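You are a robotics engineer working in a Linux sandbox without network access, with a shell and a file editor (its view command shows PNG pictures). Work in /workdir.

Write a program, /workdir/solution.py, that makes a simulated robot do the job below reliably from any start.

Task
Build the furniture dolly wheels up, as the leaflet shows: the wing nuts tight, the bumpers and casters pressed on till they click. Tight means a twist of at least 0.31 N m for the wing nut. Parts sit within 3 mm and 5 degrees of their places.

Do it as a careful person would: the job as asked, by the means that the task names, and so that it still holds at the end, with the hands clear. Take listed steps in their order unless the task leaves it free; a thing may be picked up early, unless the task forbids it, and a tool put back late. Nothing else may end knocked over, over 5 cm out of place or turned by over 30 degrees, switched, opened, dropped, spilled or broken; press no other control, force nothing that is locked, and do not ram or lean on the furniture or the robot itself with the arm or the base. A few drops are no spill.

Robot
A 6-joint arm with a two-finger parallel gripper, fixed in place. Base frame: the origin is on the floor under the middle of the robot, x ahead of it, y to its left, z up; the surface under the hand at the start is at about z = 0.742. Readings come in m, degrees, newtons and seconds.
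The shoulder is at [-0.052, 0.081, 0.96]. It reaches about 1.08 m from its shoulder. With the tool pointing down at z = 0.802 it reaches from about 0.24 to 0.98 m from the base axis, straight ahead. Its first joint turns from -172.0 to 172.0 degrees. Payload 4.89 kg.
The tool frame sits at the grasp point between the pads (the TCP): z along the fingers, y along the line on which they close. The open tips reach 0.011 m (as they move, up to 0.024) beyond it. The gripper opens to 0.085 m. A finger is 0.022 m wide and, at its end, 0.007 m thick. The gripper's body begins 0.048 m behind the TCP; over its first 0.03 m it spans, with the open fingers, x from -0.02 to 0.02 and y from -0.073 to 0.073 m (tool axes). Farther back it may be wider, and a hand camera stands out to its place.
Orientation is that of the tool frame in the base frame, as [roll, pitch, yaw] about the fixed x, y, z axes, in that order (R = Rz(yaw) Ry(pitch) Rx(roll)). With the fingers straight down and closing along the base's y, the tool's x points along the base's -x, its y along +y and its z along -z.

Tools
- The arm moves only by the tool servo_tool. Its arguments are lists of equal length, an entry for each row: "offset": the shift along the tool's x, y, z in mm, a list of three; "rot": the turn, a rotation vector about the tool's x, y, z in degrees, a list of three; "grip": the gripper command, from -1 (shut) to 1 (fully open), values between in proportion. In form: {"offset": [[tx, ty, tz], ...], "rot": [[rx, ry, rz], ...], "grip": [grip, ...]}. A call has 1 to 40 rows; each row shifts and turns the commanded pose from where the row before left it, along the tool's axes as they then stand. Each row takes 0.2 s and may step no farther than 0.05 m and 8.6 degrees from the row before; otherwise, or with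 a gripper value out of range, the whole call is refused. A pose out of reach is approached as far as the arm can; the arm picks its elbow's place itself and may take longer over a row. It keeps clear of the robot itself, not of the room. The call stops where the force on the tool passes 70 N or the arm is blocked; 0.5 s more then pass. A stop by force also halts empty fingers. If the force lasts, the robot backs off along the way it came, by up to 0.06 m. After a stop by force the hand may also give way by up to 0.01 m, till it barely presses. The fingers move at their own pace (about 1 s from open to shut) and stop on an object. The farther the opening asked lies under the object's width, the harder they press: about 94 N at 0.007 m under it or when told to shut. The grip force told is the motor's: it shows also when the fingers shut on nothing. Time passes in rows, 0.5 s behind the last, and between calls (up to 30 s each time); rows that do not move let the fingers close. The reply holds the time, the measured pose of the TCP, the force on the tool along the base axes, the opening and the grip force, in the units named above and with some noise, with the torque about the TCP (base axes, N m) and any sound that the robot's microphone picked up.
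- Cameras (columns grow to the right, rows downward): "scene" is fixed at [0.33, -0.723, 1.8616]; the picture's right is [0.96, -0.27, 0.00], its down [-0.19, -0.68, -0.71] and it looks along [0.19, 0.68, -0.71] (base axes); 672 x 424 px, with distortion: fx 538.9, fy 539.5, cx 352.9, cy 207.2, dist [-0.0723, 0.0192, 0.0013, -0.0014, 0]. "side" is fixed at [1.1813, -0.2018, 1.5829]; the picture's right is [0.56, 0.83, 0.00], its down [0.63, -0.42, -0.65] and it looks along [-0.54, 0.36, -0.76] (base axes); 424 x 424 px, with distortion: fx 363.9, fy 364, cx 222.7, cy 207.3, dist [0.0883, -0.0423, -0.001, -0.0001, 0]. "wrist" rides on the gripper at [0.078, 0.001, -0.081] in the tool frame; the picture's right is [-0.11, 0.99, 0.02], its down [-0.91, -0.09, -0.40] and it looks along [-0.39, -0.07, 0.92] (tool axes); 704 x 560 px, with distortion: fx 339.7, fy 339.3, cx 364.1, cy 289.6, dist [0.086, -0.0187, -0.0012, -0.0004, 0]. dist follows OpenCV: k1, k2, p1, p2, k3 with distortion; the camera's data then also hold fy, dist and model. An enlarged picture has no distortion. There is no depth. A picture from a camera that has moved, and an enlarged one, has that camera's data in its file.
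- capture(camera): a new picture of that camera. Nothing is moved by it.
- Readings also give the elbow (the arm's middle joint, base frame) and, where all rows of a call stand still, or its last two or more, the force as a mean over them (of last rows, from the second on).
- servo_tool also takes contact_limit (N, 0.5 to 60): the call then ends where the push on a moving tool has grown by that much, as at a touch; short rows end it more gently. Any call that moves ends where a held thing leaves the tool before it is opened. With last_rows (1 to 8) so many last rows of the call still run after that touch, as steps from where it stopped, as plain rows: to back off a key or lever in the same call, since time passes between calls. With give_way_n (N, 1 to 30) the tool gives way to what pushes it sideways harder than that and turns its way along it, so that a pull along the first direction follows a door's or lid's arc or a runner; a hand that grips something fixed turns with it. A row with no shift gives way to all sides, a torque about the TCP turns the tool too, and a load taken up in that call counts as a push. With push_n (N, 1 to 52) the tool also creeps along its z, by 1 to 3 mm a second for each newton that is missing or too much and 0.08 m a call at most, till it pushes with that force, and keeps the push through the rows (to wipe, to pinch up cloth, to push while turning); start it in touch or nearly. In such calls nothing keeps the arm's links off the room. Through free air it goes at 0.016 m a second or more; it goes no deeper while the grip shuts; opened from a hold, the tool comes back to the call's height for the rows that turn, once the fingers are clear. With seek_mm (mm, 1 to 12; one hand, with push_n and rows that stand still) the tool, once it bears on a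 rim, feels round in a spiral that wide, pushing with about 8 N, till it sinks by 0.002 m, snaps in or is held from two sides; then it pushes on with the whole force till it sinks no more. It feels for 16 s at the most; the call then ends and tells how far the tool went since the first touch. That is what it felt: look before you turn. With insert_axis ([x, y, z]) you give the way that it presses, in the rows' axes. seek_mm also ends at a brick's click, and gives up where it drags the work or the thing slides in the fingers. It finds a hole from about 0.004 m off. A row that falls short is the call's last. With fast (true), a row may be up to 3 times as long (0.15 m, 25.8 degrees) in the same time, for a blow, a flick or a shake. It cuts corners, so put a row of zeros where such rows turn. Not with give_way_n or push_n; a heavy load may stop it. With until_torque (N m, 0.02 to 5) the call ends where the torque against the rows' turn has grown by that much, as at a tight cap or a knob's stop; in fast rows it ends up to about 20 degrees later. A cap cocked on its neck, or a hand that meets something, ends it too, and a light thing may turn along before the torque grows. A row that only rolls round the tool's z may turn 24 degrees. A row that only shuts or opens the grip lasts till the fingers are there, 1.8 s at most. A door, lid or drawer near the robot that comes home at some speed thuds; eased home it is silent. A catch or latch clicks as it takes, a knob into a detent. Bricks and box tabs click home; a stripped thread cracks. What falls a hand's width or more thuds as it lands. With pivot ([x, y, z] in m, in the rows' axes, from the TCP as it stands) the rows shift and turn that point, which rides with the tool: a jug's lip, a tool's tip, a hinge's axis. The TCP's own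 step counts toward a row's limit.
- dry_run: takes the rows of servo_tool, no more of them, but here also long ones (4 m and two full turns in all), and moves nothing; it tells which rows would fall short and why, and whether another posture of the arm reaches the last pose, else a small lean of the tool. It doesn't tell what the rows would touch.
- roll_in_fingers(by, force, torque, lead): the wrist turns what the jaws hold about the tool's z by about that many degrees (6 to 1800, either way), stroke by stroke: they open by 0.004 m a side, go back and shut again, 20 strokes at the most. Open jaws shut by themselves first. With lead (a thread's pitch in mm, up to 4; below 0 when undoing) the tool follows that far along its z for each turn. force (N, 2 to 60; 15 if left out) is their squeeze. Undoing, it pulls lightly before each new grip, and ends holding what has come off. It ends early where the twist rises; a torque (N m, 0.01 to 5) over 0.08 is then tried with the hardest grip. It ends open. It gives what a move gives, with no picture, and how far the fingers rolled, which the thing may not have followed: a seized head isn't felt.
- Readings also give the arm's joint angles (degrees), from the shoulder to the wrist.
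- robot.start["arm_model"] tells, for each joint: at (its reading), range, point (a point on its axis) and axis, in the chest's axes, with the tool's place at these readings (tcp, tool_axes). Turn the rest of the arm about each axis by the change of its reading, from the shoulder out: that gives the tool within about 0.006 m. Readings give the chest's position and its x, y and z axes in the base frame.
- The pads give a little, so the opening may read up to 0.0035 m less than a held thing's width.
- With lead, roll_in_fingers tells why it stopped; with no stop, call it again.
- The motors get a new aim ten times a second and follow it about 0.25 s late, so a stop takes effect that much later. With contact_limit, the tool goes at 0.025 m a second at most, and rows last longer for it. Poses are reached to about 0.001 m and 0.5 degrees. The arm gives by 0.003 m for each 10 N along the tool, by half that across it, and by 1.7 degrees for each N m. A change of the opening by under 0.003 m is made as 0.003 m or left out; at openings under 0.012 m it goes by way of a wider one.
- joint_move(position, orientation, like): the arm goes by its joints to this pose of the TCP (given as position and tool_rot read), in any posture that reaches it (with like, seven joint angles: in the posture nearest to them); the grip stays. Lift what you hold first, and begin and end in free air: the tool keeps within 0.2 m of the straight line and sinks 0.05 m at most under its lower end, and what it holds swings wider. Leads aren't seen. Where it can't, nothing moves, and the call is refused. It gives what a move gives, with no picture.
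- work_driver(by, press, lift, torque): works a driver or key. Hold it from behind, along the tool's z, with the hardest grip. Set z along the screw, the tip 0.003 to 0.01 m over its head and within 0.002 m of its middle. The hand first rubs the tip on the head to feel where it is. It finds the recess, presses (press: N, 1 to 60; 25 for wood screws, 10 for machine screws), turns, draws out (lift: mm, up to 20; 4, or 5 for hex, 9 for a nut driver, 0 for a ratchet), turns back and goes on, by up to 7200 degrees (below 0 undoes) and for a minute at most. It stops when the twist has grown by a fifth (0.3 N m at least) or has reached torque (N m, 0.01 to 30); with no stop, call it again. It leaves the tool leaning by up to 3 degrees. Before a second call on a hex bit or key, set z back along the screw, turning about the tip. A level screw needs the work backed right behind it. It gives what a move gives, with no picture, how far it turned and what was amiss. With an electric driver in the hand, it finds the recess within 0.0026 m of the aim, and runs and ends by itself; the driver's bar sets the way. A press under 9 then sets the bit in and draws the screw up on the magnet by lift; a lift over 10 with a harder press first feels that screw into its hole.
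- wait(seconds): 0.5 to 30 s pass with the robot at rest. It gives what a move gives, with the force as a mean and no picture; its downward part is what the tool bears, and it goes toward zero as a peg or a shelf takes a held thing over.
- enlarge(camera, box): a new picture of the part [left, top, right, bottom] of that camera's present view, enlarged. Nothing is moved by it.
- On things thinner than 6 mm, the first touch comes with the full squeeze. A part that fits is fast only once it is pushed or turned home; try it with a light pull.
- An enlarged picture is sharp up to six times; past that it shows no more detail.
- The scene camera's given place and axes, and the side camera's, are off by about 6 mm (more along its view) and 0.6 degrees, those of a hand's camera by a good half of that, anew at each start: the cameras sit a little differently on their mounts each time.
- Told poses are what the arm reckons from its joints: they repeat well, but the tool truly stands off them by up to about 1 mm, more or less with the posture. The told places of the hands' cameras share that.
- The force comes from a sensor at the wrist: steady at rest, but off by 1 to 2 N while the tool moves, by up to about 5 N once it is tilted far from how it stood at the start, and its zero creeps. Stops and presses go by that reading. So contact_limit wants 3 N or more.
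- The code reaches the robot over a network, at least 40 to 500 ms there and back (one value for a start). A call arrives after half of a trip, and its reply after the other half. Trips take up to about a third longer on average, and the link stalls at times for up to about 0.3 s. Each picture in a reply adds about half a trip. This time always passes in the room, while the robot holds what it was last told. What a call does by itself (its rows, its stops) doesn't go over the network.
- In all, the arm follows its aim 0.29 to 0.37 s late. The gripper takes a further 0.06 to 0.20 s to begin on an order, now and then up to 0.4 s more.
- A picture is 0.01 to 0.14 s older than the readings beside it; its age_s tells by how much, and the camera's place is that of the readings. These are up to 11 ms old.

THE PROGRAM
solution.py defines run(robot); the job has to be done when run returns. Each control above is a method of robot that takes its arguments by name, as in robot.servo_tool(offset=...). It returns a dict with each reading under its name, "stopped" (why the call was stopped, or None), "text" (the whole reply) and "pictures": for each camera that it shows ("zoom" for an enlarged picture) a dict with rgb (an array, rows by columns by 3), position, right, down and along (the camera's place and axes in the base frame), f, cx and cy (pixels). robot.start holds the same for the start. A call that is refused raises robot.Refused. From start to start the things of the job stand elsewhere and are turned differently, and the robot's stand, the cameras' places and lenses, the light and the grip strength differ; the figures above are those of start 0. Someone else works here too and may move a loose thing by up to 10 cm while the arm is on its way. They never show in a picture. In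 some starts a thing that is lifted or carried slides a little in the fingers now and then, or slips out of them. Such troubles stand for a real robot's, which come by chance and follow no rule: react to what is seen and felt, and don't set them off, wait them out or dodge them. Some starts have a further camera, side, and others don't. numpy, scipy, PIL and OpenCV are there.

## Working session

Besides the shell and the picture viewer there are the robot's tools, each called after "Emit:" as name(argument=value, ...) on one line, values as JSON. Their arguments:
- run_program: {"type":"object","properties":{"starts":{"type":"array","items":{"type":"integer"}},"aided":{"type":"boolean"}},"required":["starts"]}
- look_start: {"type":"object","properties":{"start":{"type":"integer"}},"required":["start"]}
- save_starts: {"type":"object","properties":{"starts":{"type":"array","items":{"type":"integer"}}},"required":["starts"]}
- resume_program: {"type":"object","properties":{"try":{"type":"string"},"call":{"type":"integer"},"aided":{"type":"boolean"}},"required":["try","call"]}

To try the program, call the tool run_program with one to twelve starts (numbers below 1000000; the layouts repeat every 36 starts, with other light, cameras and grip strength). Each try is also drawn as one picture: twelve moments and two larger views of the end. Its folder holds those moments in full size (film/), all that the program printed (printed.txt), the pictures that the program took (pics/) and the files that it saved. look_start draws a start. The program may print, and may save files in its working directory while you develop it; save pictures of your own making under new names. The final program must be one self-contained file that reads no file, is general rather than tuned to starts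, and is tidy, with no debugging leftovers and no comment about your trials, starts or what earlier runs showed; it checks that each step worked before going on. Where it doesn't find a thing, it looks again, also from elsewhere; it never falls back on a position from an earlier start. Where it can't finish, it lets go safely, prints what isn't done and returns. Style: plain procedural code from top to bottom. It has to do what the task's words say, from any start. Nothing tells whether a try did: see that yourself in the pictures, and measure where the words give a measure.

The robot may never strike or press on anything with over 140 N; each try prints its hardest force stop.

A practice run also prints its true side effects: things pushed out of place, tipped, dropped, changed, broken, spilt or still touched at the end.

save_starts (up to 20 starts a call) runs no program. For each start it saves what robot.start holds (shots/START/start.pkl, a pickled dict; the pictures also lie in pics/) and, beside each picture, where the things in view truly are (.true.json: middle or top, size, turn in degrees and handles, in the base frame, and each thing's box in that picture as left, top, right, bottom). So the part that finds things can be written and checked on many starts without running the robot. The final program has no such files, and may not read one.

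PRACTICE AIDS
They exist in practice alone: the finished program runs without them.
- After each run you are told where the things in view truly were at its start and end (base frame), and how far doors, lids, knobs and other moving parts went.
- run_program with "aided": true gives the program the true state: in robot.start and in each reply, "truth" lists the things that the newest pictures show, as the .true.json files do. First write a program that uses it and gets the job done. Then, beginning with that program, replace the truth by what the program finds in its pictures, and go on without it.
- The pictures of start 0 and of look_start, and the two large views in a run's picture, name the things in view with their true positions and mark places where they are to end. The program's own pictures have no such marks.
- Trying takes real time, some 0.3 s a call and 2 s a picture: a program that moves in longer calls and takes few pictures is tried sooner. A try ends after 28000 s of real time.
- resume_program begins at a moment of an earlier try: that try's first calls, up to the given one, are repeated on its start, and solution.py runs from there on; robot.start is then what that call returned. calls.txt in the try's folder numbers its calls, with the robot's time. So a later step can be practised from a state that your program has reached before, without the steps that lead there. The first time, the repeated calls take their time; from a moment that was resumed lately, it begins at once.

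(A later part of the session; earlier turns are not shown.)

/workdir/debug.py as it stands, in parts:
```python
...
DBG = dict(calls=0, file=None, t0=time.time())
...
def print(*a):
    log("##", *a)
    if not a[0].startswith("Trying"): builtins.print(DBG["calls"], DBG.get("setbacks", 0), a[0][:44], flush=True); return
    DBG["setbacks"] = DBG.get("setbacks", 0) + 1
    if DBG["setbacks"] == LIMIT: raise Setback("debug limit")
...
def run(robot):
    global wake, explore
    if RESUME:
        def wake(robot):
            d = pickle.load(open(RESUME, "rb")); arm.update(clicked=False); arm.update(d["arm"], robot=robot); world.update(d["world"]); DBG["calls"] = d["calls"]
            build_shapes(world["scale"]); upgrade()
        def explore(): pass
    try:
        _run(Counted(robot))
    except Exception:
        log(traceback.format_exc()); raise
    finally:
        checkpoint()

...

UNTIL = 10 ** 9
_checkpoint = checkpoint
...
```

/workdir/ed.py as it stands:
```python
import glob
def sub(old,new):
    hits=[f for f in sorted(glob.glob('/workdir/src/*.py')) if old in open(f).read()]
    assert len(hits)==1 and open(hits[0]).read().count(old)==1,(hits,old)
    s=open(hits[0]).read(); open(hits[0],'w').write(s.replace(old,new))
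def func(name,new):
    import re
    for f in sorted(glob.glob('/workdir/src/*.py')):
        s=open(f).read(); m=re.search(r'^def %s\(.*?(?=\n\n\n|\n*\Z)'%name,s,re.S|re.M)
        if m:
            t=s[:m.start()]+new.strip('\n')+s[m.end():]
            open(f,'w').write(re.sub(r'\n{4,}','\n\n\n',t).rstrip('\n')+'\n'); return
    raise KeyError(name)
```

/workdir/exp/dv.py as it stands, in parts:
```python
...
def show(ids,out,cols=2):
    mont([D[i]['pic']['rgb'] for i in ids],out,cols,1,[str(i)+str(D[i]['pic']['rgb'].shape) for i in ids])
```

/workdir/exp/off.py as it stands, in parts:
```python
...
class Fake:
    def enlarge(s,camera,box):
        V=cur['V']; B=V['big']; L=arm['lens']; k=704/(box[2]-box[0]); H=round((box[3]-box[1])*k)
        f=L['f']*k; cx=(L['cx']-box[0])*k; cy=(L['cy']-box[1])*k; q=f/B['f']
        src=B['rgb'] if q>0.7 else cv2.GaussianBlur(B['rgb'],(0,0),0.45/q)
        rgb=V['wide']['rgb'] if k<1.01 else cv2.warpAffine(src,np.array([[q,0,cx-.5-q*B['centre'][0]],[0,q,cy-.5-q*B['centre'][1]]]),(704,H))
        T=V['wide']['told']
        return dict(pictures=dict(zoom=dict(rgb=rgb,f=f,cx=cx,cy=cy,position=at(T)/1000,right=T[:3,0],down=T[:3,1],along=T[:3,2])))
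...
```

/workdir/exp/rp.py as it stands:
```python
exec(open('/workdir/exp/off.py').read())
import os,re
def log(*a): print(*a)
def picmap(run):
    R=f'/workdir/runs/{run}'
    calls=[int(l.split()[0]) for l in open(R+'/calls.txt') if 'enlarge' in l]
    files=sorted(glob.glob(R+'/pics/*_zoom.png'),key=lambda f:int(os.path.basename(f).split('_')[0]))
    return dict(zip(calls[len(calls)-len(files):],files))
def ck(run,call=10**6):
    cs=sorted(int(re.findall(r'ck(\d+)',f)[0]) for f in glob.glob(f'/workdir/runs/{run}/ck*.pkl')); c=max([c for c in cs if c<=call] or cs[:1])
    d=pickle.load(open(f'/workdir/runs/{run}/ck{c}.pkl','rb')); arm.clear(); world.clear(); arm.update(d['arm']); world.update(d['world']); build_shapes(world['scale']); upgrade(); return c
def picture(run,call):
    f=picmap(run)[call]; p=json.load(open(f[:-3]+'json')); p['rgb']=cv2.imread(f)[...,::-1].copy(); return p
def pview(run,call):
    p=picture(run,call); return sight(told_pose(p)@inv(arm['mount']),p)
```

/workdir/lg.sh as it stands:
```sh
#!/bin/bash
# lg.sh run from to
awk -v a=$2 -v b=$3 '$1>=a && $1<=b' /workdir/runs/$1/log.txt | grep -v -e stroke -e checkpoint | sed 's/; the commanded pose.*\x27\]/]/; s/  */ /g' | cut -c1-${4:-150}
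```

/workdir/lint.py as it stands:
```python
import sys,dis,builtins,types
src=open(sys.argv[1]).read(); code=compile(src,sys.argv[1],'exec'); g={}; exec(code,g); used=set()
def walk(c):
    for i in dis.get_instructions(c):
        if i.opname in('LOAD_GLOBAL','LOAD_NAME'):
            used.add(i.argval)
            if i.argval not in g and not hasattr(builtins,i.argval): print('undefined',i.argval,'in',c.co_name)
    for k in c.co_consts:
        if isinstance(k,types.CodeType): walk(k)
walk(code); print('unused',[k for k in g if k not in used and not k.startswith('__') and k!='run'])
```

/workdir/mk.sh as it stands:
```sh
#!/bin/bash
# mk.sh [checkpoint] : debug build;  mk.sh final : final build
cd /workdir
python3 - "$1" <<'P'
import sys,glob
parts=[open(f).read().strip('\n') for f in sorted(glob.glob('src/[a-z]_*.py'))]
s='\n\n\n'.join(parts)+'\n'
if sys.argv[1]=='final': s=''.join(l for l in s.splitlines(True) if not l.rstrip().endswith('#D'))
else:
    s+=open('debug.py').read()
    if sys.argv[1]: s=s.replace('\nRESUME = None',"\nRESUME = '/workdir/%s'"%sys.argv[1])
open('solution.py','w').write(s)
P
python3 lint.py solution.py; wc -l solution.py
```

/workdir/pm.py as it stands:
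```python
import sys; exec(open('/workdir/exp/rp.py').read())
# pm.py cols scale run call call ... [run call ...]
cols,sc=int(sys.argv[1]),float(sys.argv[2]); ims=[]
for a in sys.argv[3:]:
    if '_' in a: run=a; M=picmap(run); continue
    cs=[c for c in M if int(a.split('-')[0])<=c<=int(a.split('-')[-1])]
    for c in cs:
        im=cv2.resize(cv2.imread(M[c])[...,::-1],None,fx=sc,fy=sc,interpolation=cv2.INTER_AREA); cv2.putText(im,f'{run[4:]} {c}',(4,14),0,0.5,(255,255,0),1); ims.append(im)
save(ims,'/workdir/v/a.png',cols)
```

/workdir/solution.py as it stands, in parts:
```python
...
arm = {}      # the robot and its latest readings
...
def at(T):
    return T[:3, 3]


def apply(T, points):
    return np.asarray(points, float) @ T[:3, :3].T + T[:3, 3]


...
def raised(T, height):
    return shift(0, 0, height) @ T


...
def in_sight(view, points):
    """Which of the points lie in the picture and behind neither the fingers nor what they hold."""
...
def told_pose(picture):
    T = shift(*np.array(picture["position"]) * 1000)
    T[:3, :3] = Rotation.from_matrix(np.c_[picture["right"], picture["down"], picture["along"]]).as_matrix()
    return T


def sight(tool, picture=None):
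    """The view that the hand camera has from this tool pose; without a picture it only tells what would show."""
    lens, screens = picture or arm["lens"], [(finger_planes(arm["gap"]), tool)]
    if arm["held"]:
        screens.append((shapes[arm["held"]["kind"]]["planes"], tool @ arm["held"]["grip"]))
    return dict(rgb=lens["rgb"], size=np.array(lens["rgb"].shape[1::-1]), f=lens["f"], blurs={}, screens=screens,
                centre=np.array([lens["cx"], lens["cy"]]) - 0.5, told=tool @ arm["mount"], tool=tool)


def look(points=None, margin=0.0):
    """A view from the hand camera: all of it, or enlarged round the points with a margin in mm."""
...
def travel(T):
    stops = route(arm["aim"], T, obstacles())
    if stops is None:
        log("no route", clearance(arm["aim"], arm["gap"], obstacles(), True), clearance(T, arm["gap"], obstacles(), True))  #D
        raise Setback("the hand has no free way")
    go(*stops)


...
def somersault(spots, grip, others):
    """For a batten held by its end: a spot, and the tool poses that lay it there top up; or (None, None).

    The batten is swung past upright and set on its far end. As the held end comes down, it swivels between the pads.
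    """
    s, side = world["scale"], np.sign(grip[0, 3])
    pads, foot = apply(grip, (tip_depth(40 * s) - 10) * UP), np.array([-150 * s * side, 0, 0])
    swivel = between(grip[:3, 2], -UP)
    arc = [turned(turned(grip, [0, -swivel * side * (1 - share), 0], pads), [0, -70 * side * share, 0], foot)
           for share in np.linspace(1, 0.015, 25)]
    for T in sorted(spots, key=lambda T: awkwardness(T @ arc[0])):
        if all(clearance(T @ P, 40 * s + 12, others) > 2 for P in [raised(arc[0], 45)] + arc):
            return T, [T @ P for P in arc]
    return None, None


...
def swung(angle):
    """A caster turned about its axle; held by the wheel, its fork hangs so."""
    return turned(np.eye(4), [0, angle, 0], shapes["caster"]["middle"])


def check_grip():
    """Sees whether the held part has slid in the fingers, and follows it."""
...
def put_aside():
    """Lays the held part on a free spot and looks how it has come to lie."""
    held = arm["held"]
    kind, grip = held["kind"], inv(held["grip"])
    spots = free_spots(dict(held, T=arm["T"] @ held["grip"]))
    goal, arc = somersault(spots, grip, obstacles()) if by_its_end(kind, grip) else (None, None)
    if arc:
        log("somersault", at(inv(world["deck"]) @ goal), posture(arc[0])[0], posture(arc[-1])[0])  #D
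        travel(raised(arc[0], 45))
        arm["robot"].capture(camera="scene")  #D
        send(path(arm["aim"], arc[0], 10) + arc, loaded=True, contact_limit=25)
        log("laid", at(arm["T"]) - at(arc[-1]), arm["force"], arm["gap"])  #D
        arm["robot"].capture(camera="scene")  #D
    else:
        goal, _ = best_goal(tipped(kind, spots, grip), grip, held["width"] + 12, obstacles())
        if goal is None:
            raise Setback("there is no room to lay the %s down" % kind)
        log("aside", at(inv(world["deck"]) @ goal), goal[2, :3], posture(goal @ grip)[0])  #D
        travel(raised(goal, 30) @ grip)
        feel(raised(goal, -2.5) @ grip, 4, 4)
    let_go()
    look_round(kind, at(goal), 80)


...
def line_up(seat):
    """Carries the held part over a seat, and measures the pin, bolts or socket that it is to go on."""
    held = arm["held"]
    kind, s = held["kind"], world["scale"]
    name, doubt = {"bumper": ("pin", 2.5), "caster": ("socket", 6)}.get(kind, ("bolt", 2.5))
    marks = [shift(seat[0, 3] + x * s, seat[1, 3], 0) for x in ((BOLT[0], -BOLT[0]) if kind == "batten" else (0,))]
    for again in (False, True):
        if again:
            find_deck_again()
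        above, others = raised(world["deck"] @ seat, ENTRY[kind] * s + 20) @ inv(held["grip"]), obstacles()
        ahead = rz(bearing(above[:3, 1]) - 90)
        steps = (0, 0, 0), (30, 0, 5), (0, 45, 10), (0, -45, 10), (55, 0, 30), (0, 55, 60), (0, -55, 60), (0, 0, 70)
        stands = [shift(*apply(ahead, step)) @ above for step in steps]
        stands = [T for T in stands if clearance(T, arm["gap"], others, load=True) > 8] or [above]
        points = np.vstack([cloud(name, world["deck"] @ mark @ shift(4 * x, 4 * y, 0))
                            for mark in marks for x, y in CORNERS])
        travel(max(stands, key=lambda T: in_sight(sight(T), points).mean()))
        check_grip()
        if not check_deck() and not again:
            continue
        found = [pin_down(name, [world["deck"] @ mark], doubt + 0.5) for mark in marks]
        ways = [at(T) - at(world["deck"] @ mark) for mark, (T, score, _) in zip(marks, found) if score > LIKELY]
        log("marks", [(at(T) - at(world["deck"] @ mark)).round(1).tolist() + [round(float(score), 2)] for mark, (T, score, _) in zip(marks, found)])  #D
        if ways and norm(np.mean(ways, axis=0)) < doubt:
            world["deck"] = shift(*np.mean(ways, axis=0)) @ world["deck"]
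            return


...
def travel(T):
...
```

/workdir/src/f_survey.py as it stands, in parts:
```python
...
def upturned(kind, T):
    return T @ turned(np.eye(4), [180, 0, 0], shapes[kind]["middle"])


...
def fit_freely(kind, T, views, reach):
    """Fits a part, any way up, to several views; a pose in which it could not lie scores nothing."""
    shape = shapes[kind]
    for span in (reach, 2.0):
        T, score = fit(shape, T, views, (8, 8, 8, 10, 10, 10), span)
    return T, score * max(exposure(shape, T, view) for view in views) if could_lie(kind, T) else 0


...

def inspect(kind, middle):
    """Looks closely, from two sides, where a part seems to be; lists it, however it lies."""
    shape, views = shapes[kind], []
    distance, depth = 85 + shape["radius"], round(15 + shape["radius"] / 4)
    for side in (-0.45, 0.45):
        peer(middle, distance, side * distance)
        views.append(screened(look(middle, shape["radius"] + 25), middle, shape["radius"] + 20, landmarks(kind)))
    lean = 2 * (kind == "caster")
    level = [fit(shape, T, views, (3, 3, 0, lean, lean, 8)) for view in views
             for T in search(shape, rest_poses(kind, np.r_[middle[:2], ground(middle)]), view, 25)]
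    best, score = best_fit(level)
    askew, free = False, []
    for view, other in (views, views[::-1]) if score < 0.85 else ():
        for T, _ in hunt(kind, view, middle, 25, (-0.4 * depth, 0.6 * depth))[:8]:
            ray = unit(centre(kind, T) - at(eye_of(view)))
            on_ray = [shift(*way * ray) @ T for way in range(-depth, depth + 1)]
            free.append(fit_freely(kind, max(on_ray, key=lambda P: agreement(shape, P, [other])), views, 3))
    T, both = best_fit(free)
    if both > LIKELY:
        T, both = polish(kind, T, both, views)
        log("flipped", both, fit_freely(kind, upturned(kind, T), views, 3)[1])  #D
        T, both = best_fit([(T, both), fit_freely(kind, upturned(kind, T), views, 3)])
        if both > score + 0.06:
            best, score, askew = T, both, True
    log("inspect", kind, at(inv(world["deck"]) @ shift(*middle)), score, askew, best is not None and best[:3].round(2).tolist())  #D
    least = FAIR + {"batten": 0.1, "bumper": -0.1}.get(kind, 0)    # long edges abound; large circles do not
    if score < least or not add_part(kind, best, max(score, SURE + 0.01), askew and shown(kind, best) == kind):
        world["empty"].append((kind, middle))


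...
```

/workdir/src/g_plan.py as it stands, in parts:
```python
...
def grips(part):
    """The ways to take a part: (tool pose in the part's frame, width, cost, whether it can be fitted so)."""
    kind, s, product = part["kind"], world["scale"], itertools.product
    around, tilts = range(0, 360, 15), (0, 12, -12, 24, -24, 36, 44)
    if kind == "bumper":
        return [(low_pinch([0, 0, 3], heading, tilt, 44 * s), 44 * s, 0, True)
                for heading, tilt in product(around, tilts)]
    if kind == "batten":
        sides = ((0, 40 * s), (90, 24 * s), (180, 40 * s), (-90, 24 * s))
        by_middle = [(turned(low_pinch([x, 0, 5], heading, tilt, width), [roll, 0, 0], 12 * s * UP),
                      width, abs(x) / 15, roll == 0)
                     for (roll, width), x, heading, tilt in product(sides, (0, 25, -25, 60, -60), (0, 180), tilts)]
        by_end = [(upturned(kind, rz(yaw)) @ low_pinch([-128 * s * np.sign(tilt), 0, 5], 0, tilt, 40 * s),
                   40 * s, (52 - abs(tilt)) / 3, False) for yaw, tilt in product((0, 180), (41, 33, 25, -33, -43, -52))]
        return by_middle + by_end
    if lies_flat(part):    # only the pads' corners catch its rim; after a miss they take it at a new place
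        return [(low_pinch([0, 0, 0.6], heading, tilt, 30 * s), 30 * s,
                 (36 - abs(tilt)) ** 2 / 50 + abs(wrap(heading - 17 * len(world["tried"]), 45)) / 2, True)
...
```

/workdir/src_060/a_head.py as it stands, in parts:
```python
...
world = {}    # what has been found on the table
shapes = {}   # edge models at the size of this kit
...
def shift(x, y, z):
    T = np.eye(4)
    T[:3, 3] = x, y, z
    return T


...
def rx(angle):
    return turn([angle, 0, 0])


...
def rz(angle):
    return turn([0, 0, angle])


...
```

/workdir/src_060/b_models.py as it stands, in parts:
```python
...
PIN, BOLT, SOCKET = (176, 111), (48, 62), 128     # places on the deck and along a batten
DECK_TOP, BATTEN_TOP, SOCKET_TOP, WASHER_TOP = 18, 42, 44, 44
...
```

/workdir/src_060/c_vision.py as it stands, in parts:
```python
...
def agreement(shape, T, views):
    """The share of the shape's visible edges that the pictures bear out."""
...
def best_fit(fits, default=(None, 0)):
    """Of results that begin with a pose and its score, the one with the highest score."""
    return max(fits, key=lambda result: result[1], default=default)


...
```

Emit:
resume_program(try="060_start81", call=400)

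```text
start 81: the program ran to its end; ended at 764 s after 65 calls; force stops 0; side effects: none; picture: runs/062_start81/film.png
truly, at the start (base frame, m): caster batten middle [0.409, 0.648, 0.761], turned 36.0 degrees; caster batten middle [0.394, 0.783, 0.761], turned -142.0 degrees; washer middle [0.7, 0.132, 0.769], turned 119.0 degrees; washer middle [0.766, 0.18, 0.769], turned 113.0 degrees; washer middle [0.832, 0.226, 0.769], turned 113.0 degrees; washer middle [0.9, 0.275, 0.769], turned -70.0 degrees; corner bumper middle [0.167, 0.79, 0.755], turned -84.0 degrees; wing nut middle [0.776, -0.046, 0.758], turned -13.0 degrees; caster middle [0.446, 0.373, 0.763], turned 53.0 degrees; corner bumper middle [0.23, 0.673, 0.755], turned 168.0 degrees; wing nut middle [0.846, 0.024, 0.758], turned -50.0 degrees; caster middle [0.954, 0.114, 0.763], turned -36.0 degrees; corner bumper middle [0.328, 0.832, 0.755], turned 87.0 degrees; wing nut middle [1.043, 0.366, 0.758], turned 112.0 degrees; caster middle [0.945, 0.376, 0.763], turned 12.0 degrees; corner bumper middle [0.57, 0.79, 0.755], turned 13.0 degrees
truly, at the end (base frame, m): caster batten middle [0.645, 0.509, 0.779], turned -51.0 degrees; caster batten middle [0.546, 0.428, 0.779], turned 129.0 degrees; washer middle [0.614, 0.547, 0.791], turned 151.0 degrees; washer middle [0.766, 0.18, 0.769], turned 113.0 degrees; washer middle [0.832, 0.226, 0.769], turned 113.0 degrees; washer middle [0.9, 0.275, 0.769], turned -70.0 degrees; corner bumper middle [0.62, 0.257, 0.774], turned -151.0 degrees; wing nut middle [0.776, -0.046, 0.758], turned -13.0 degrees; caster middle [0.446, 0.373, 0.763], turned 53.0 degrees; corner bumper middle [0.798, 0.4, 0.774], turned 127.0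 degrees; wing nut middle [0.846, 0.024, 0.758], turned -50.0 degrees; caster middle [0.954, 0.114, 0.763], turned -36.0 degrees; corner bumper middle [0.571, 0.681, 0.774], turned 82.0 degrees; wing nut middle [1.043, 0.366, 0.758], turned 112.0 degrees; caster middle [0.945, 0.376, 0.763], turned 12.0 degrees; corner bumper middle [0.394, 0.538, 0.774], turned 12.0 degrees
463 0 Giving up: debug end.
465 0 Not done: 3 x washer, 4 x nut, 4 x caster.
```

```bash
cd /workdir && head -24 runs/062_start81/log.txt | cut -c1-170; python3 - <<'E'
import glob,cv2,numpy as np
f=sorted(glob.glob('/workdir/runs/062_start81/pics/*scene.png')); print(f)
cv2.imwrite('/workdir/v/a.png',np.hstack([cv2.imread(x) for x in f[-2:]]))
E
```

```text
400 634s checkpoint real 334 cpu 1
400 634s plan batten [-357.  -31.   26.] 41.08 8.88 37.41 [  83.   10.  -52. -102.] False
403 642s confirm batten [0.9 0.1 0. ] [-0.   0.   0.1] 1.0
405 645s confirm batten [-0.4  0.1  0. ] [-0.  0. -0.] 1.0
407 651s gripped batten 41.2 41.08 49.9 [0.4 0.  0.5]
408 651s in hand [ 0.9 -0.1 -0. ] [-0.3  0.1  0. ] [-0.1  0.   0.5] [-0.1 -0.2  0. ] 1.0
410 655s somersault [-359.9  -29.8   -0. ] [58.5 58.1  1.2 -0.5] [58.5  0.9 -0.  -1.1]
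413 679s laid [-0.1  0.9  5.9] [-1.  -2.7 14.7] 41.2
420 688s found batten [-356.6  -38.1    0. ] 1.0 1.0
420 688s checkpoint real 382 cpu 3
420 688s plan batten [-357.  -38.    0.] 41.08 11.34 0.0 [59.  0.  0. -1.] [30.  0.  0. 81.]
423 693s confirm batten [-0.1  0.2  0. ] [ 0. -0.  0.] 0.98
425 695s confirm batten [0.1 0.1 0. ] [ 0. -0. -0.] 0.97
427 700s gripped batten 41.2 41.08 51.5 [-0.4 -0.3  0.3]
428 700s in hand [-0.6 -0.7  0. ] [ 0. -0.  0.] [-0.  -0.1  0.1] [ 0.1 -0.2  0. ] 1.0
431 707s check grip [ 0.1  0.  -0.4] [-0.2  0.4 -0. ] 0.99 41.2 0
432 707s check deck [-0.   0.1 -0.1] [-0.1  0.   0. ] 0.94
434 707s marks [[-0.3, -0.3, 0.0, 0.93], [-0.1, -0.1, 0.0, 1.0]]
436 715s slid on [ 0.1 -0.3  0.2] 38.51 0.0 [ 0.7 -0.1  3.5]
441 725s check deck [0.4 0.1 0.1] [-0.1 -0.  -0. ] 0.93
442 725s on seat batten [-0.4 -0.7  0. ] [-0.   0.   0.1] 0.99
442 725s checkpoint real 412 cpu 4
442 725s plan washer [ 328. -131.   21.] 30.81 12.0 0.0 [-0.  0.  0. -6.] [35.  0.  0. -4.]
445 731s confirm washer [0.4 0.5 0. ] [ 0. -0.  0.] 1.0
['/workdir/runs/062_start81/pics/463_scene.png', '/workdir/runs/062_start81/pics/465_scene.png']
```

View /workdir/v/a.png

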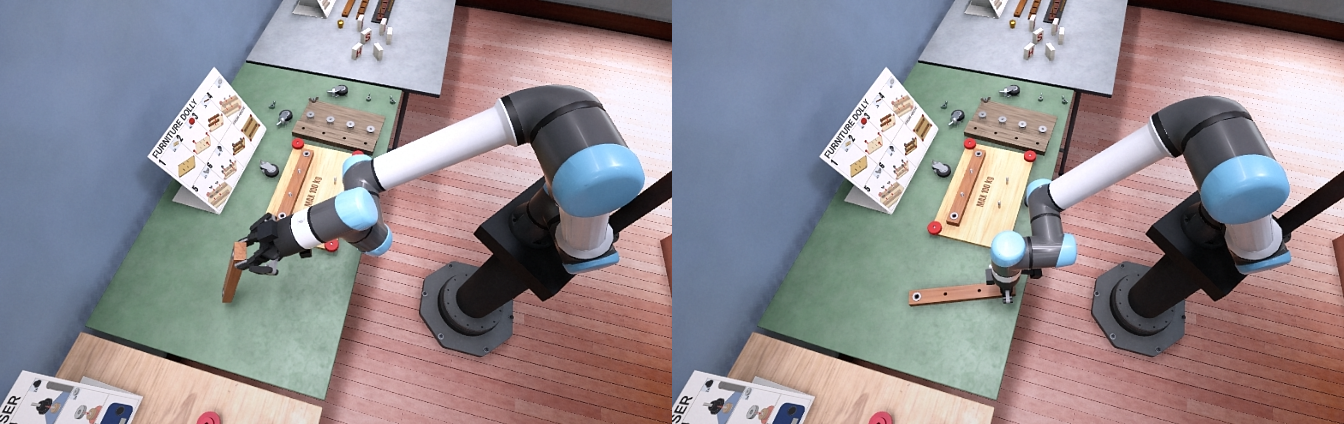

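```bash
cd /workdir && cat > /tmp/e.py <<'E'
from ed import *
sub('np.linspace(1, 0.015, 25)','np.linspace(1, 0.03, 25)')
sub('''        travel(raised(arc[0], 45))
        arm["robot"].capture(camera="scene")  #D
''','''        travel(raised(arc[0], 45))
''')
sub('''        arm["robot"].capture(camera="scene")  #D
''','')
E
PYTHONPATH=. python3 /tmp/e.py; ./mk.sh runs/060_start81/ck362.pkl && sed -i 's/^UNTIL = 10 \*\* 9/UNTIL = 385/' solution.py
```

```text
unused []
2183 solution.py
```

Emit:
resume_program(try="060_start81", call=362)

```text
start 81: the program ran to its end; ended at 647 s after 40 calls; force stops 0; side effects: none; picture: runs/063_start81/film.png
truly, at the start (base frame, m): caster batten middle [0.409, 0.648, 0.761], turned 36.0 degrees; caster batten middle [0.394, 0.783, 0.761], turned -142.0 degrees; washer middle [0.7, 0.132, 0.769], turned 119.0 degrees; washer middle [0.766, 0.18, 0.769], turned 113.0 degrees; washer middle [0.832, 0.226, 0.769], turned 113.0 degrees; washer middle [0.9, 0.275, 0.769], turned -70.0 degrees; corner bumper middle [0.167, 0.79, 0.755], turned -84.0 degrees; wing nut middle [0.776, -0.046, 0.758], turned -13.0 degrees; caster middle [0.446, 0.373, 0.763], turned 53.0 degrees; corner bumper middle [0.23, 0.673, 0.755], turned 168.0 degrees; wing nut middle [0.846, 0.024, 0.758], turned -50.0 degrees; caster middle [0.954, 0.114, 0.763], turned -36.0 degrees; corner bumper middle [0.328, 0.832, 0.755], turned 87.0 degrees; wing nut middle [1.043, 0.366, 0.758], turned 112.0 degrees; caster middle [0.945, 0.376, 0.763], turned 12.0 degrees; corner bumper middle [0.57, 0.79, 0.755], turned 13.0 degrees
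truly, at the end (base frame, m): caster batten middle [0.645, 0.509, 0.779], turned -51.0 degrees; caster batten middle [0.348, 0.716, 0.761], turned -180.0 degrees; washer middle [0.7, 0.132, 0.769], turned 119.0 degrees; washer middle [0.766, 0.18, 0.769], turned 113.0 degrees; washer middle [0.832, 0.226, 0.769], turned 113.0 degrees; washer middle [0.9, 0.275, 0.769], turned -70.0 degrees; corner bumper middle [0.62, 0.257, 0.774], turned -151.0 degrees; wing nut middle [0.776, -0.046, 0.758], turned -13.0 degrees; caster middle [0.446, 0.373, 0.763], turned 53.0 degrees; corner bumper middle [0.798, 0.4, 0.774], turned 127.0 degrees; wing nut middle [0.846, 0.024, 0.758], turned -50.0 degrees; caster middle [0.954, 0.114, 0.763], turned -36.0 degrees; corner bumper middle [0.571, 0.681, 0.774], turned 82.0 degrees; wing nut middle [1.043, 0.366, 0.758], turned 112.0 degrees; caster middle [0.945, 0.376, 0.763], turned 12.0 degrees; corner bumper middle [0.394, 0.538, 0.774], turned 12.0 degrees
400 0 Giving up: debug end.
402 0 Not done: 1 x batten, 4 x washer, 4 x nut, 4
```

```bash
cd /workdir && head -24 runs/063_start81/log.txt | cut -c1-170; python3 pm.py 2 1 063_start81 369-374
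```

```text
362 529s checkpoint real 303 cpu 1
368 533s lead batten 0.99
374 556s flipped 0.93 0.92
374 556s inspect batten [-384.9   46.1   21.7] 0.93 True [[0.9, -0.0, -0.44, 395.4], [0.44, 0.0, 0.9, 785.92], [-0.0, -1.0, 0.0, 768.36]]
374 556s found batten [-371.9   43.    21. ] 0.0 0.93
374 556s plan batten [-372.   43.   21.] 24.65 18.88 24.77 [59.  0.  0. 33.] False
377 581s confirm batten [ 0.3  0.5 -0. ] [-0.  0.  0.] 0.94
379 583s confirm batten [-0.2 -0.3 -0. ] [-0.  0. -0.] 1.0
381 588s gripped batten 24.4 24.65 50.6 [0.1 0.6 0.4]
382 588s in hand [-0.1  0.3  0. ] [ 0.1 -0.1 -0. ] [-0.   0.  -0.2] [-0. -0.  0.] 1.0
384 592s aside [-353.2  -35.2   15.2] [ 0.  -0.6  0.8] [48.9 42.  30.2 60.8]
392 610s found batten [-348.3  -38.2    0. ] 1.0 0.57
394 610s lead batten 1.0
400 623s flipped 1.0 0.63
400 623s inspect batten [-349.3  -39.2   13. ] 1.0 True [[1.0, 0.0, 0.0, 346.76], [0.0, -1.0, 0.01, 716.43], [0.0, -0.01, -1.0, 773.5]]
400 623s found batten [-348.3  -38.5   26.1] -1.0 1.0
400 623s checkpoint real 413 cpu 57
400 623s ## Giving up: debug end.
402 646s ## Not done: 1 x batten, 4 x washer, 4 x nut, 4 x caster.
402 646s checkpoint real 423 cpu 57
```

View /workdir/v/a.png

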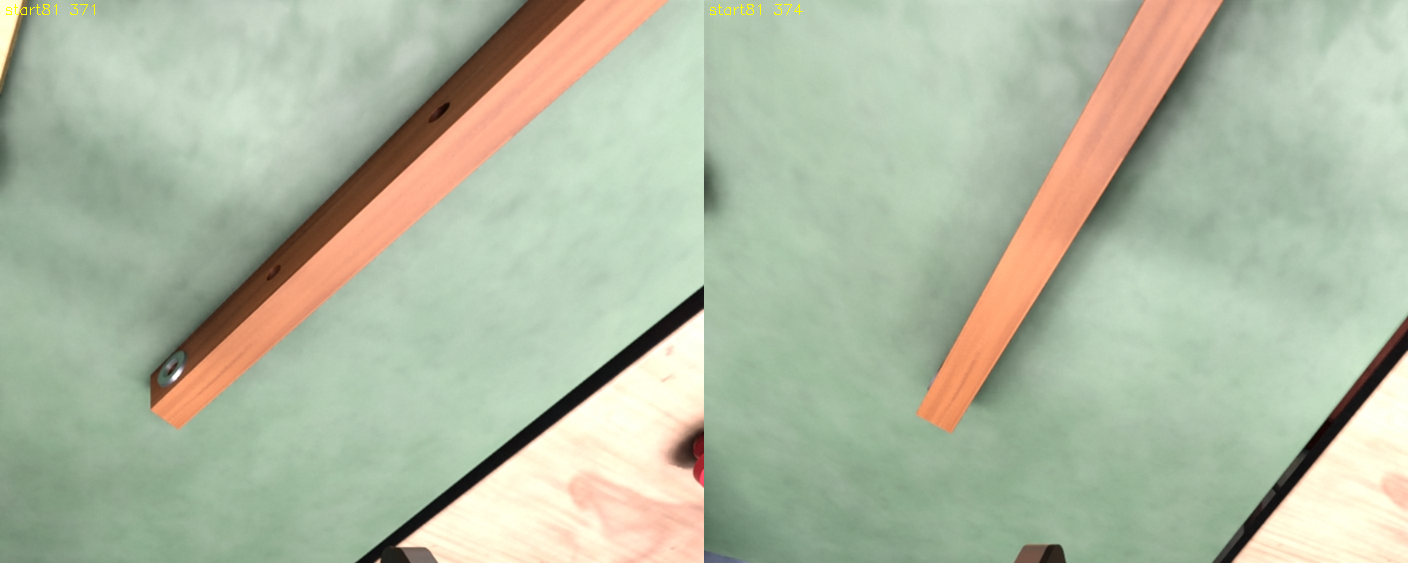

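```bash
cd /workdir && cat > /tmp/e.py <<'E'
from ed import *
sub('''        log("flipped", both, fit_freely(kind, upturned(kind, T), views, 3)[1])  #D
        T, both = best_fit([(T, both), fit_freely(kind, upturned(kind, T), views, 3)])
''','''        if kind == "batten":
            T = socket_side(T, both, views)
''')
sub('''def inspect(kind, middle):''','''def socket_side(T, score, views):
    """A batten's outline is the same either way up; gives the pose that has its sockets where they show."""
    s, (other, rival) = world["scale"], fit_freely("batten", upturned("batten", T), views, 3)

    def sockets(P):
        return sum(agreement(shapes["socket"], P @ shift(x * s, 0, -DECK_TOP * s), views) for x in (SOCKET, -SOCKET))

    log("sockets", score, rival, sockets(T), sockets(other))  #D
    return other if rival > score - 0.1 and sockets(other) > sockets(T) else T


def inspect(kind, middle):''')
E
PYTHONPATH=. python3 /tmp/e.py; cat > exp/sock.py <<'E'
exec(open('/workdir/exp/rp.py').read())
ck('060_start81',362); arm['gap']=85.
V=[pview('063_start81',c) for c in (371,374)]
T=shift(395.4,785.92,768.36)@rz(26)@rx(-90)
T,s=fit_freely('batten',T,V,4); print(s,socket_side(T,s,V))
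E
python3 exp/sock.py
```

```text
sockets 0.9287262527094224 0.9213242113648253 0.23306127818118744 0.5649332540185158
0.9287262527094224 [[  0.9    0.     0.44 384.72]
 [  0.44  -0.01  -0.9  808.23]
 [ -0.     1.    -0.01 768.51]
 [  0.     0.     0.     1.  ]]
```

```bash
cd /workdir && grep -H "dragged" runs/060_*/log.txt | cut -c6-140; for d in runs/060_*; do case $d in *81) continue;; esac; grep -H "## Try" $d/log.txt | sed 's/log.txt://; s/## Trying again//' | cut -c15-100; done
```

```text
060_start102/log.txt:931 1862s dragged [40.  -7.  -4.1] [39.4 -6.9  0. ] True [ 1.6 -1.  -1.3]
060_start102/log.txt:942 1899s dragged [ -45.6 -129.3    0.2] [ -47.2 -129.7    0. ] False [2.2 1.7 2. ]
060_start66/log.txt:374 641s dragged [  9.7 -16.7  -1.5] [ 10.  -17.3   0. ] True [-0.5  3.3  4.6]
060_start66/log.txt:385 674s dragged [ -87.9 -103.6   -0.1] [ -88.7 -105.7    0. ] False [ 0.8  0.8 -0.2]
060_start66/log.txt:953 1955s dragged [ 17.5 -10.2  -3.6] [ 17.3 -10.    0. ] True [-1.3 -0.8 -0.2]
060_start66/log.txt:964 1994s dragged [ -48.2 -130.     1.5] [ -47.2 -129.7    0. ] False [0.7 0.6 0.4]
102/347 591s : the batten is not where it was seen.
103/802 1433s : the caster slipped out of the fingers.
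103/807 1441s : the caster is not on its place.
103/895 1606s : the caster does not go on.
103/984 1776s : the caster does not go on.
103/1026 1852s : the caster is not on its place.
66/357 606s : the batten slipped out of the fingers.
66/362 613s : the batten is not on its place.
72/143 135s : the bumper is not where it was seen.
74/433 508s : the nut is not where it was seen.
75/336 676s : the bumper is not where it was seen.
76/262 272s : the bumper is not where it was seen.
82/354 374s : the batten slipped out of the fingers.
82/359 379s : the batten is not on its place.
82/817 1216s : the caster slipped out of the fingers.
```

```bash
cd /workdir && ./lg.sh 060_start103 866 898 150 | grep -v "check deck" | head -40; echo; ./lg.sh 060_start66 366 392 170 | grep -v confirm | head -14
```

```text
867 1551s slid on [ 0. 0.6 18.4] 20.4 4.0 [-1.5 -0.2 1.3]
869 1557s slid on [ 0.2 -0. 18.4] 20.4 4.0 [-1.5 -0.3 0.1]
873 1562s check grip [-0.1 0. 0. ] [-0.1 0. 0. ] 0.96 48.4 -21.04
875 1562s marks [[-0.2, 0.6, -0.0, 0.19]]
881 1569s deck again [ 0.3 -0.4 0. ] 0.89
883 1581s check grip [-0.2 0. 0.7] [-0. 0.1 -0. ] 0.96 48.4 -26.61
885 1581s marks [[-0.3, 0.5, -0.0, 0.21]]
887 1586s tip in [-0.5 0.1 22.8] [-0.6 0.3 -2.3]
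888 1589s righted [10.7 4.2 21.1] [-1.1 0.1 1.3]
889 1590s slid on [11.2 4.2 21.3] 20.4 4.0 [-1.8 0. 1. ]
891 1596s slid on [-0.2 -0.1 18.6] 20.4 4.0 [-1.6 1. -1. ]
893 1603s slid on [ 0.5 0.5 12.6] 20.4 4.0 [-0.4 -0.2 -0.9]
895 1606s ## Trying again: the caster does not go on.
895 1606s aside [-301.8 99.2 18. ] [ 0. -1. -0.1] [40.3 2.8 1.4 -0.4]

367 620s found batten [-288.1 13.1 0. ] 1.0 0.98
367 620s plan batten [-288. 13. 0.] None True
367 620s plan batten [-317. 105. 0.] None True
367 620s plan batten [-288. 13. 0.] [ 10. -17.3 0. ] False
374 641s dragged [ 9.7 -16.7 -1.5] [ 10. -17.3 0. ] True [-0.5 3.3 4.6]
379 647s found batten [-286.1 12.4 0. ] 1.0 0.98
379 647s plan batten [-286. 12. 0.] None True
379 647s plan batten [-317. 105. 0.] None True
379 647s plan batten [-286. 12. 0.] [ -88.7 -105.7 0. ] False
385 674s dragged [ -87.9 -103.6 -0.1] [ -88.7 -105.7 0. ] False [ 0.8 0.8 -0.2]
390 680s found batten [-306. -116.4 0. ] 1.0 0.97
390 680s plan batten [-306. -116. 0.] 41.38 11.36 0.18 [91. 0. -0. 47.] [57. 0. 0. 89.]
```

```bash
cd /workdir && ./lg.sh 060_start103 790 866 130 | grep -v "check deck\|confirm\|in hand" | head -40; echo ...; ./lg.sh 060_start103 900 1110 130 | grep "plan\|marks\|##\|on seat\|found" | head -44
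```

```text
792 1410s on seat caster [0.6 0.4 1. ] [-0.1 -0.1 -0.3] 0.82
792 1410s plan caster [-409. -12. 15.] 48.57 11.49 2.88 [ 50. -2. -2. -170.] [ 49. -90. -71. -10.]
799 1426s gripped caster 48.0 48.57 68.1 [-0.1 -0.5 0.2]
802 1433s ! ['stopped in row 16: the held thing left the tool] [469.6 566.8 884.8] [ 0.6 0.2 -3.4]
802 1433s ## Trying again: the caster slipped out of the fingers.
807 1441s on seat caster [2.1 3.2 1. ] [-0.1 -0.1 82.1] 0.24
807 1441s ## Trying again: the caster is not on its place.
814 1447s found caster [-277.7 -171.2 15.2] -0.02 0.92
814 1447s plan caster [-278. -171. 15.] 48.57 11.92 1.02 [48. -1. -1. 84.] [ 48. -90. -62. 10.]
821 1462s gripped caster 48.4 48.57 66.6 [0.8 0. 0.4]
825 1471s check grip [-0.1 -0.1 -0.1] [ 0.2 -0.1 -0. ] 0.96 48.4 -24.89
827 1471s marks [[-0.1, 0.4, -0.0, 0.23]]
833 1477s deck again [ 0.2 -0.2 0. ] 0.9
835 1489s check grip [-0. -0.1 0.3] [ 0.1 0.1 -0. ] 0.95 48.4 -25.94
837 1489s marks [[-0.3, 0.2, -0.0, 0.2]]
839 1494s tip in [ 0.3 0.1 21.9] [-0.4 -0.2 -1. ]
840 1498s righted [-0.3 -0.2 19. ] [-2.6 0.3 3.8]
841 1499s slid on [ 0.4 -0. 19.2] 20.4 4.0 [-2. -0.5 -0.2]
843 1505s slid on [-1. -0.3 18.6] 20.4 4.0 [-2.1 0.2 0. ]
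845 1511s slid on [ 0.6 -0.2 19. ] 20.4 4.0 [-1.7 -0.1 -0.6]
849 1516s check grip [-0.1 -0.1 0.3] [ 0.1 0. -0. ] 0.96 48.4 -18.43
851 1516s marks [[-0.0, 0.6, -0.0, 0.24]]
857 1523s deck again [ 0.5 -0.3 0. ] 0.89
859 1535s check grip [-0.2 -0.1 0.9] [-0. 0.2 -0. ] 0.96 48.4 -26.21
861 1535s marks [[0.3, 0.7, -0.0, 0.23]]
863 1540s tip in [ 0.3 0.2 22.4] [-0.1 -0.6 -1.5]
864 1544s righted [ 0.1 0.6 18.7] [-2.8 -0.3 3.5]
865 1545s slid on [-0.5 -0.2 18.6] 20.4 4.0 [-1.3 0.1 -1.2]
...
903 1621s found caster [-325.6 90.2 16.3] -0.05 0.94
903 1621s plan caster [-326. 90. 16.] 48.57 12.06 0.67 [ 40. 2. 2. -37.] [ 48. -90. -62. 10.]
916 1642s marks [[-0.8, -0.1, -0.0, 0.2]]
926 1660s marks [[-0.4, 0.3, -0.0, 0.26]]
940 1686s marks [[-0.1, 0.5, -0.0, 0.2]]
950 1705s marks [[-0.0, 0.5, -0.0, 0.42]]
964 1733s marks [[-0.2, 0.7, -0.0, 0.14]]
974 1751s marks [[-0.2, 0.6, -0.0, 0.19]]
984 1776s ## Trying again: the caster does not go on.
993 1790s found caster [-287.8 6.4 16. ] -0.05 0.79
993 1790s plan caster [-288. 6. 16.] 48.57 11.35 0.58 [40. 3. -1. -9.] [ 49. -90. -71. -10.]
1006 1811s marks [[0.4, 0.9, -0.0, 0.17]]
1016 1831s marks [[1.5, -0.2, 0.0, 0.17]]
1026 1852s on seat caster [-4.1 -3.6 1.1] [-0.6 0.4 58.9] 0.37
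1026 1852s ## Trying again: the caster is not on its place.
1044 1921s found caster [-145.5 -39.7 60.1] -0.65 0.86
1044 1921s plan caster [-145. -40. 60.] 9.71 15.84 18.47 [ 35. 32. -16. -88.] False
1064 1984s found caster [-282.6 -69.8 15.7] -0.04 0.92
1064 1984s plan caster [-283. -70. 16.] 48.57 11.77 2.4 [ 40. -2. 0. -142.] [ 48. -90. -62. 25.]
1077 2009s marks [[-0.2, 1.2, -0.0, 0.3]]
1087 2027s marks [[-4.8, 2.7, 0.0, 0.21]]
1097 2048s on seat caster [0.1 0.8 1. ] [ 0.2 0.1 -0.5] 0.84
1097 2048s found caster [-125. -59.7 43.8] 1.0 1.0
1097 2048s plan caster [-125. -60. 44.] 27.2 25.58 0.03 [28. 0. -0. 8.] [ 5. 0. -0. -115.]
```

```bash
cd /workdir && python3 - <<'E'
import glob,re,collections
tot=0;bad=collections.Counter();wig=collections.Counter()
for f in sorted(glob.glob('runs/05[0-9]_*/log.txt')+glob.glob('runs/060_*/log.txt')):
    L=open(f).read().split('\n')
    for i,l in enumerate(L):
        if ' tip in' in l:
            tot+=1
            m=[x for x in L[max(0,i-4):i] if 'marks' in x]
            if m and eval(m[-1].split('marks')[1])[0][3]<0.52: bad[f[5:-8]]+=1
            s=[x for x in L[i:i+8] if 'slid on' in x]
            if s and float(re.findall(r'\[([^\]]*)\]',s[0])[0].split()[2])>8: wig[f[5:-8]]+=1
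print(tot,dict(bad),dict(wig))
E
./mk.sh runs/060_start103/ck814.pkl && sed -i 's/^UNTIL = 10 \*\* 9/UNTIL = 820/' solution.py
```

```text
114 {'056_start31': 3, '059_start65': 2, '059_start71': 4, '060_start102': 3, '060_start103': 11, '060_start74': 2, '060_start82': 3} {'052_start109': 2, '052_start122': 6, '052_start145': 2, '052_start157': 1, '052_start162': 1, '052_start191': 3, '056_start31': 2, '058_start33': 1, '059_start105': 1, '059_start59': 2, '059_start69': 2, '060_start103': 6, '060_start74': 1}
unused []
2194 solution.py
```

Emit:
resume_program(try="060_start103", call=814)

```text
start 103: the program crashed; ended at 1449 s after 0 calls; force stops 0; side effects: none; picture: runs/064_start103/film.png
truly, at the start (base frame, m): caster batten middle [0.507, 0.521, 0.745], turned 26.0 degrees; caster batten middle [0.457, 0.603, 0.745], turned 18.0 degrees; washer middle [0.734, -0.016, 0.753], turned -56.0 degrees; washer middle [0.801, 0.024, 0.753], turned -50.0 degrees; washer middle [0.866, 0.063, 0.753], turned -67.0 degrees; washer middle [0.933, 0.103, 0.753], turned 137.0 degrees; corner bumper middle [0.517, 0.772, 0.74], turned 56.0 degrees; wing nut middle [0.789, -0.156, 0.743], turned -146.0 degrees; caster middle [0.518, 0.269, 0.748], turned 152.0 degrees; corner bumper middle [0.387, 0.697, 0.74], turned 77.0 degrees; wing nut middle [0.886, -0.091, 0.743], turned 156.0 degrees; caster middle [0.859, 0.358, 0.748], turned 77.0 degrees; corner bumper middle [0.266, 0.737, 0.74], turned -26.0 degrees; wing nut middle [0.922, 0.27, 0.743], turned 21.0 degrees; caster middle [0.615, 0.08, 0.748], turned -60.0 degrees; corner bumper middle [0.728, 0.785, 0.74], turned -127.0 degrees
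truly, at the end (base frame, m): caster batten middle [0.724, 0.361, 0.763], turned -60.0 degrees; caster batten middle [0.619, 0.301, 0.763], turned -60.0 degrees; washer middle [0.7, 0.401, 0.774], turned -17.0 degrees; washer middle [0.596, 0.34, 0.774], turned -2.0 degrees; washer middle [0.748, 0.32, 0.774], turned -57.0 degrees; washer middle [0.643, 0.26, 0.774], turned 146.0 degrees; corner bumper middle [0.68, 0.533, 0.758], turned 47.0 degrees; wing nut middle [0.701, 0.401, 0.786], turned 26.0 degrees; caster middle [0.374, 0.496, 0.748], turned 64.0 degrees; corner bumper middle [0.664, 0.128, 0.758], turned 16.0 degrees; wing nut middle [0.596, 0.341, 0.786], turned 20.0 degrees; caster middle [0.859, 0.358, 0.748], turned 77.0 degrees; corner bumper middle [0.851, 0.236, 0.758], turned -69.0 degrees; wing nut middle [0.747, 0.32, 0.786], turned -166.0 degrees; caster middle [0.788, 0.25, 0.789], turned -60.0 degrees; corner bumper middle [0.493, 0.425, 0.758], turned -136.0 degrees
Traceback (most recent call last):
  File "solution.py", line 2154, in run
    _run(Counted(robot))
    ~~~~^^^^^^^^^^^^^^^^
  File "solution.py", line 2105, in run
    wake(robot)
    ~~~~^^^^^^^
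  File "solution.py", line 2150, in wake
    d = pickle.load(open(RESUME, "rb")); arm.update(clicked=False); arm.update(d["arm"], robot=robot); world.update(d["world"]); DBG["calls"] = d["calls"]
                    ~~~~^^^^^^^^^^^^^^
FileNotFoundError: [Errno 2] No such file or directory: '/workdir/runs/060_start103/ck814.pkl'

During handling of the above exception, another exception occurred:

Traceback (most recent call last):
  File "solution.py", line 2158, in run
    checkpoint()
    ~~~~~~~~~~^^
  File "solution.py", line 2193, in checkpoint
    _checkpoint()
    ~~~~~~~~~~~^^
  File "solution.py", line 2144, in checkpoint
    pickle.dump(dict(arm={k: v for k, v in arm.items() if k != "robot"} | dict(lens=dict(arm["lens"], rgb=np.zeros(arm["lens"]["rgb"].shape[:2] + (0,)))), world=world, calls=DBG["calls"]), open("ck%d.pkl" % DBG["calls"], "wb"))
                                                                                         ~~~^^^^^^^^
KeyError: 'lens'
```

```bash
cd /workdir && ls runs/060_start103/ck8*.pkl; ./mk.sh runs/060_start103/ck808.pkl && sed -i 's/^UNTIL = 10 \*\* 9/UNTIL = 820/' solution.py
```

```text
runs/060_start103/ck803.pkl
runs/060_start103/ck808.pkl
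unused []
2194 solution.py
```

Emit:
resume_program(try="060_start103", call=808)

```text
start 103: the program ran to its end; ended at 1621 s after 98 calls; force stops 0; side effects: none; picture: runs/065_start103/film.png
truly, at the start (base frame, m): caster batten middle [0.507, 0.521, 0.745], turned 26.0 degrees; caster batten middle [0.457, 0.603, 0.745], turned 18.0 degrees; washer middle [0.734, -0.016, 0.753], turned -56.0 degrees; washer middle [0.801, 0.024, 0.753], turned -50.0 degrees; washer middle [0.866, 0.063, 0.753], turned -67.0 degrees; washer middle [0.933, 0.103, 0.753], turned 137.0 degrees; corner bumper middle [0.517, 0.772, 0.74], turned 56.0 degrees; wing nut middle [0.789, -0.156, 0.743], turned -146.0 degrees; caster middle [0.518, 0.269, 0.748], turned 152.0 degrees; corner bumper middle [0.387, 0.697, 0.74], turned 77.0 degrees; wing nut middle [0.886, -0.091, 0.743], turned 156.0 degrees; caster middle [0.859, 0.358, 0.748], turned 77.0 degrees; corner bumper middle [0.266, 0.737, 0.74], turned -26.0 degrees; wing nut middle [0.922, 0.27, 0.743], turned 21.0 degrees; caster middle [0.615, 0.08, 0.748], turned -60.0 degrees; corner bumper middle [0.728, 0.785, 0.74], turned -127.0 degrees
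truly, at the end (base frame, m): caster batten middle [0.724, 0.361, 0.763], turned -60.0 degrees; caster batten middle [0.619, 0.301, 0.763], turned -60.0 degrees; washer middle [0.7, 0.401, 0.774], turned -17.0 degrees; washer middle [0.596, 0.34, 0.774], turned -2.0 degrees; washer middle [0.748, 0.32, 0.774], turned -57.0 degrees; washer middle [0.643, 0.26, 0.774], turned 146.0 degrees; corner bumper middle [0.681, 0.533, 0.758], turned 47.0 degrees; wing nut middle [0.701, 0.401, 0.786], turned 26.0 degrees; caster middle [0.521, 0.574, 0.748], turned 177.0 degrees; corner bumper middle [0.664, 0.128, 0.758], turned 16.0 degrees; wing nut middle [0.597, 0.341, 0.786], turned 20.0 degrees; caster middle [0.859, 0.358, 0.748], turned 77.0 degrees; corner bumper middle [0.851, 0.236, 0.758], turned -69.0 degrees; wing nut middle [0.748, 0.32, 0.786], turned -166.0 degrees; caster middle [0.788, 0.25, 0.789], turned -60.0 degrees; corner bumper middle [0.493, 0.425, 0.758], turned -136.0 degrees
904 1 Giving up: debug end.
906 1 Not done: 3 x caster.
```

```bash
cd /workdir && ./lg.sh 065_start103 808 846 130 | grep "plan\|marks\|##\|tip in\|slid\|right"; python3 pm.py 3 0.6 065_start103 825-827
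```

```text
814 1447s plan caster [-278. -171. 15.] 48.57 12.14 0.99 [48. -1. -1. 83.] [ 48. -90. -62. 10.]
827 1471s marks [[-0.1, 0.6, -0.0, 0.23]]
837 1488s marks [[-0.7, 0.3, -0.0, 0.2]]
839 1493s tip in [ 0.4 -0.2 22.3] [-0.6 -0.4 -2.1]
840 1496s righted [11.5 4.2 21.9] [-1.8 1.1 2.3]
841 1497s slid on [11.9 4.5 21.8] 20.4 4.0 [-0.6 -0.1 1. ]
843 1503s slid on [ 0.9 0.2 19.4] 20.4 4.0 [-0.5 -0.9 -0.5]
845 1509s slid on [-0.3 -0.3 18.5] 20.4 4.0 [-1.8 -0.2 0.1]
```

View /workdir/v/a.png

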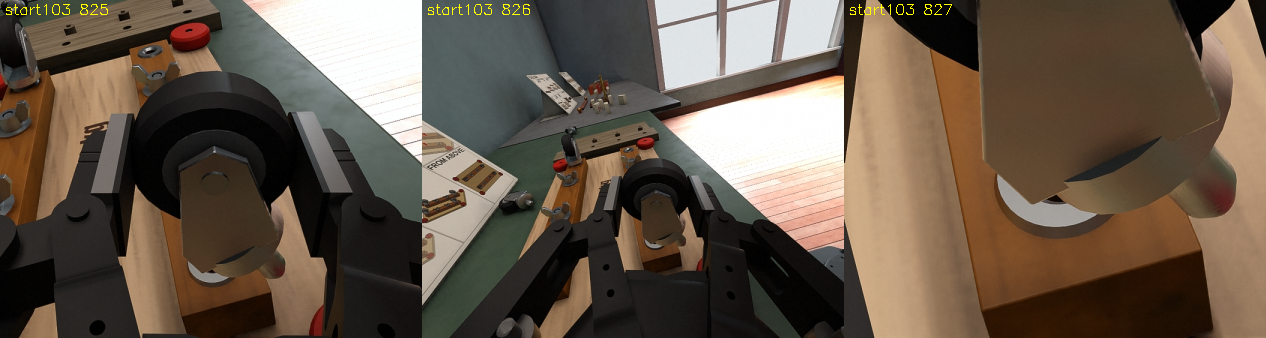

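```bash
cd /workdir && cat > /tmp/e.py <<'E'
from ed import *
sub('''    if arm["held"]:
        screens.append((shapes[arm["held"]["kind"]]["planes"], tool @ arm["held"]["grip"]))
''','''    if held := arm["held"]:
        screens.append((shapes[held["kind"]]["planes"], tool @ held["grip"] @ swung(held["swing"])))
''')
sub('''        travel(max(stands, key=lambda T: in_sight(sight(T), points).mean()))
        check_grip()
''','''        for _ in range(2):    # what the first look shows of the part may call for another stand
            stand = max(stands, key=lambda T: in_sight(sight(T), points).mean())
            travel(stand)
            check_grip()
            if in_sight(sight(stand), points).mean() > 0.9:
                break
''')
E
PYTHONPATH=. python3 /tmp/e.py; cat >> debug.py <<'E'

SPY = False
_log = log
def log(*a):
    _log(*a)
    if SPY and a[0] in ("tip in", "righted"):
        r = arm["robot"]; P = at(world["deck"] @ world["in work"]) + [0, 0, 15]
        look(P, 45)
        pickle.dump(dict(held=arm["held"], deck=world["deck"], seat=world["in work"]), open("spy%d.pkl" % DBG["calls"], "wb"))
        for cam in ("scene", "side"):
            try: c = DBG.get(cam) or DBG.setdefault(cam, r.capture(camera=cam)["pictures"][cam])
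            except Exception: continue
            q = apply(inv(told_pose(c)), P); u, v = c["f"] * q[:2] / q[2] + [c["cx"], c["cy"]]
            r.enlarge(camera=cam, box=[int(u - 25), int(v - 25), int(u + 25), int(v + 25)])
        if a[0] == "righted": raise SystemExit
E
./mk.sh runs/060_start103/ck808.pkl && sed -i 's/^SPY = False/SPY = True/; s/^    except Exception:\n        log(traceback/XX/' solution.py && python3 - <<'E'
s=open('/workdir/solution.py').read().replace("    except Exception:\n        log(traceback","    except SystemExit: pass\n    except Exception:\n        log(traceback"); open('/workdir/solution.py','w').write(s)
s=open('/workdir/debug.py').read().replace("    except Exception:\n        log(traceback","    except SystemExit: pass\n    except Exception:\n        log(traceback"); open('/workdir/debug.py','w').write(s)
E
```

```text
unused []
2213 solution.py
```

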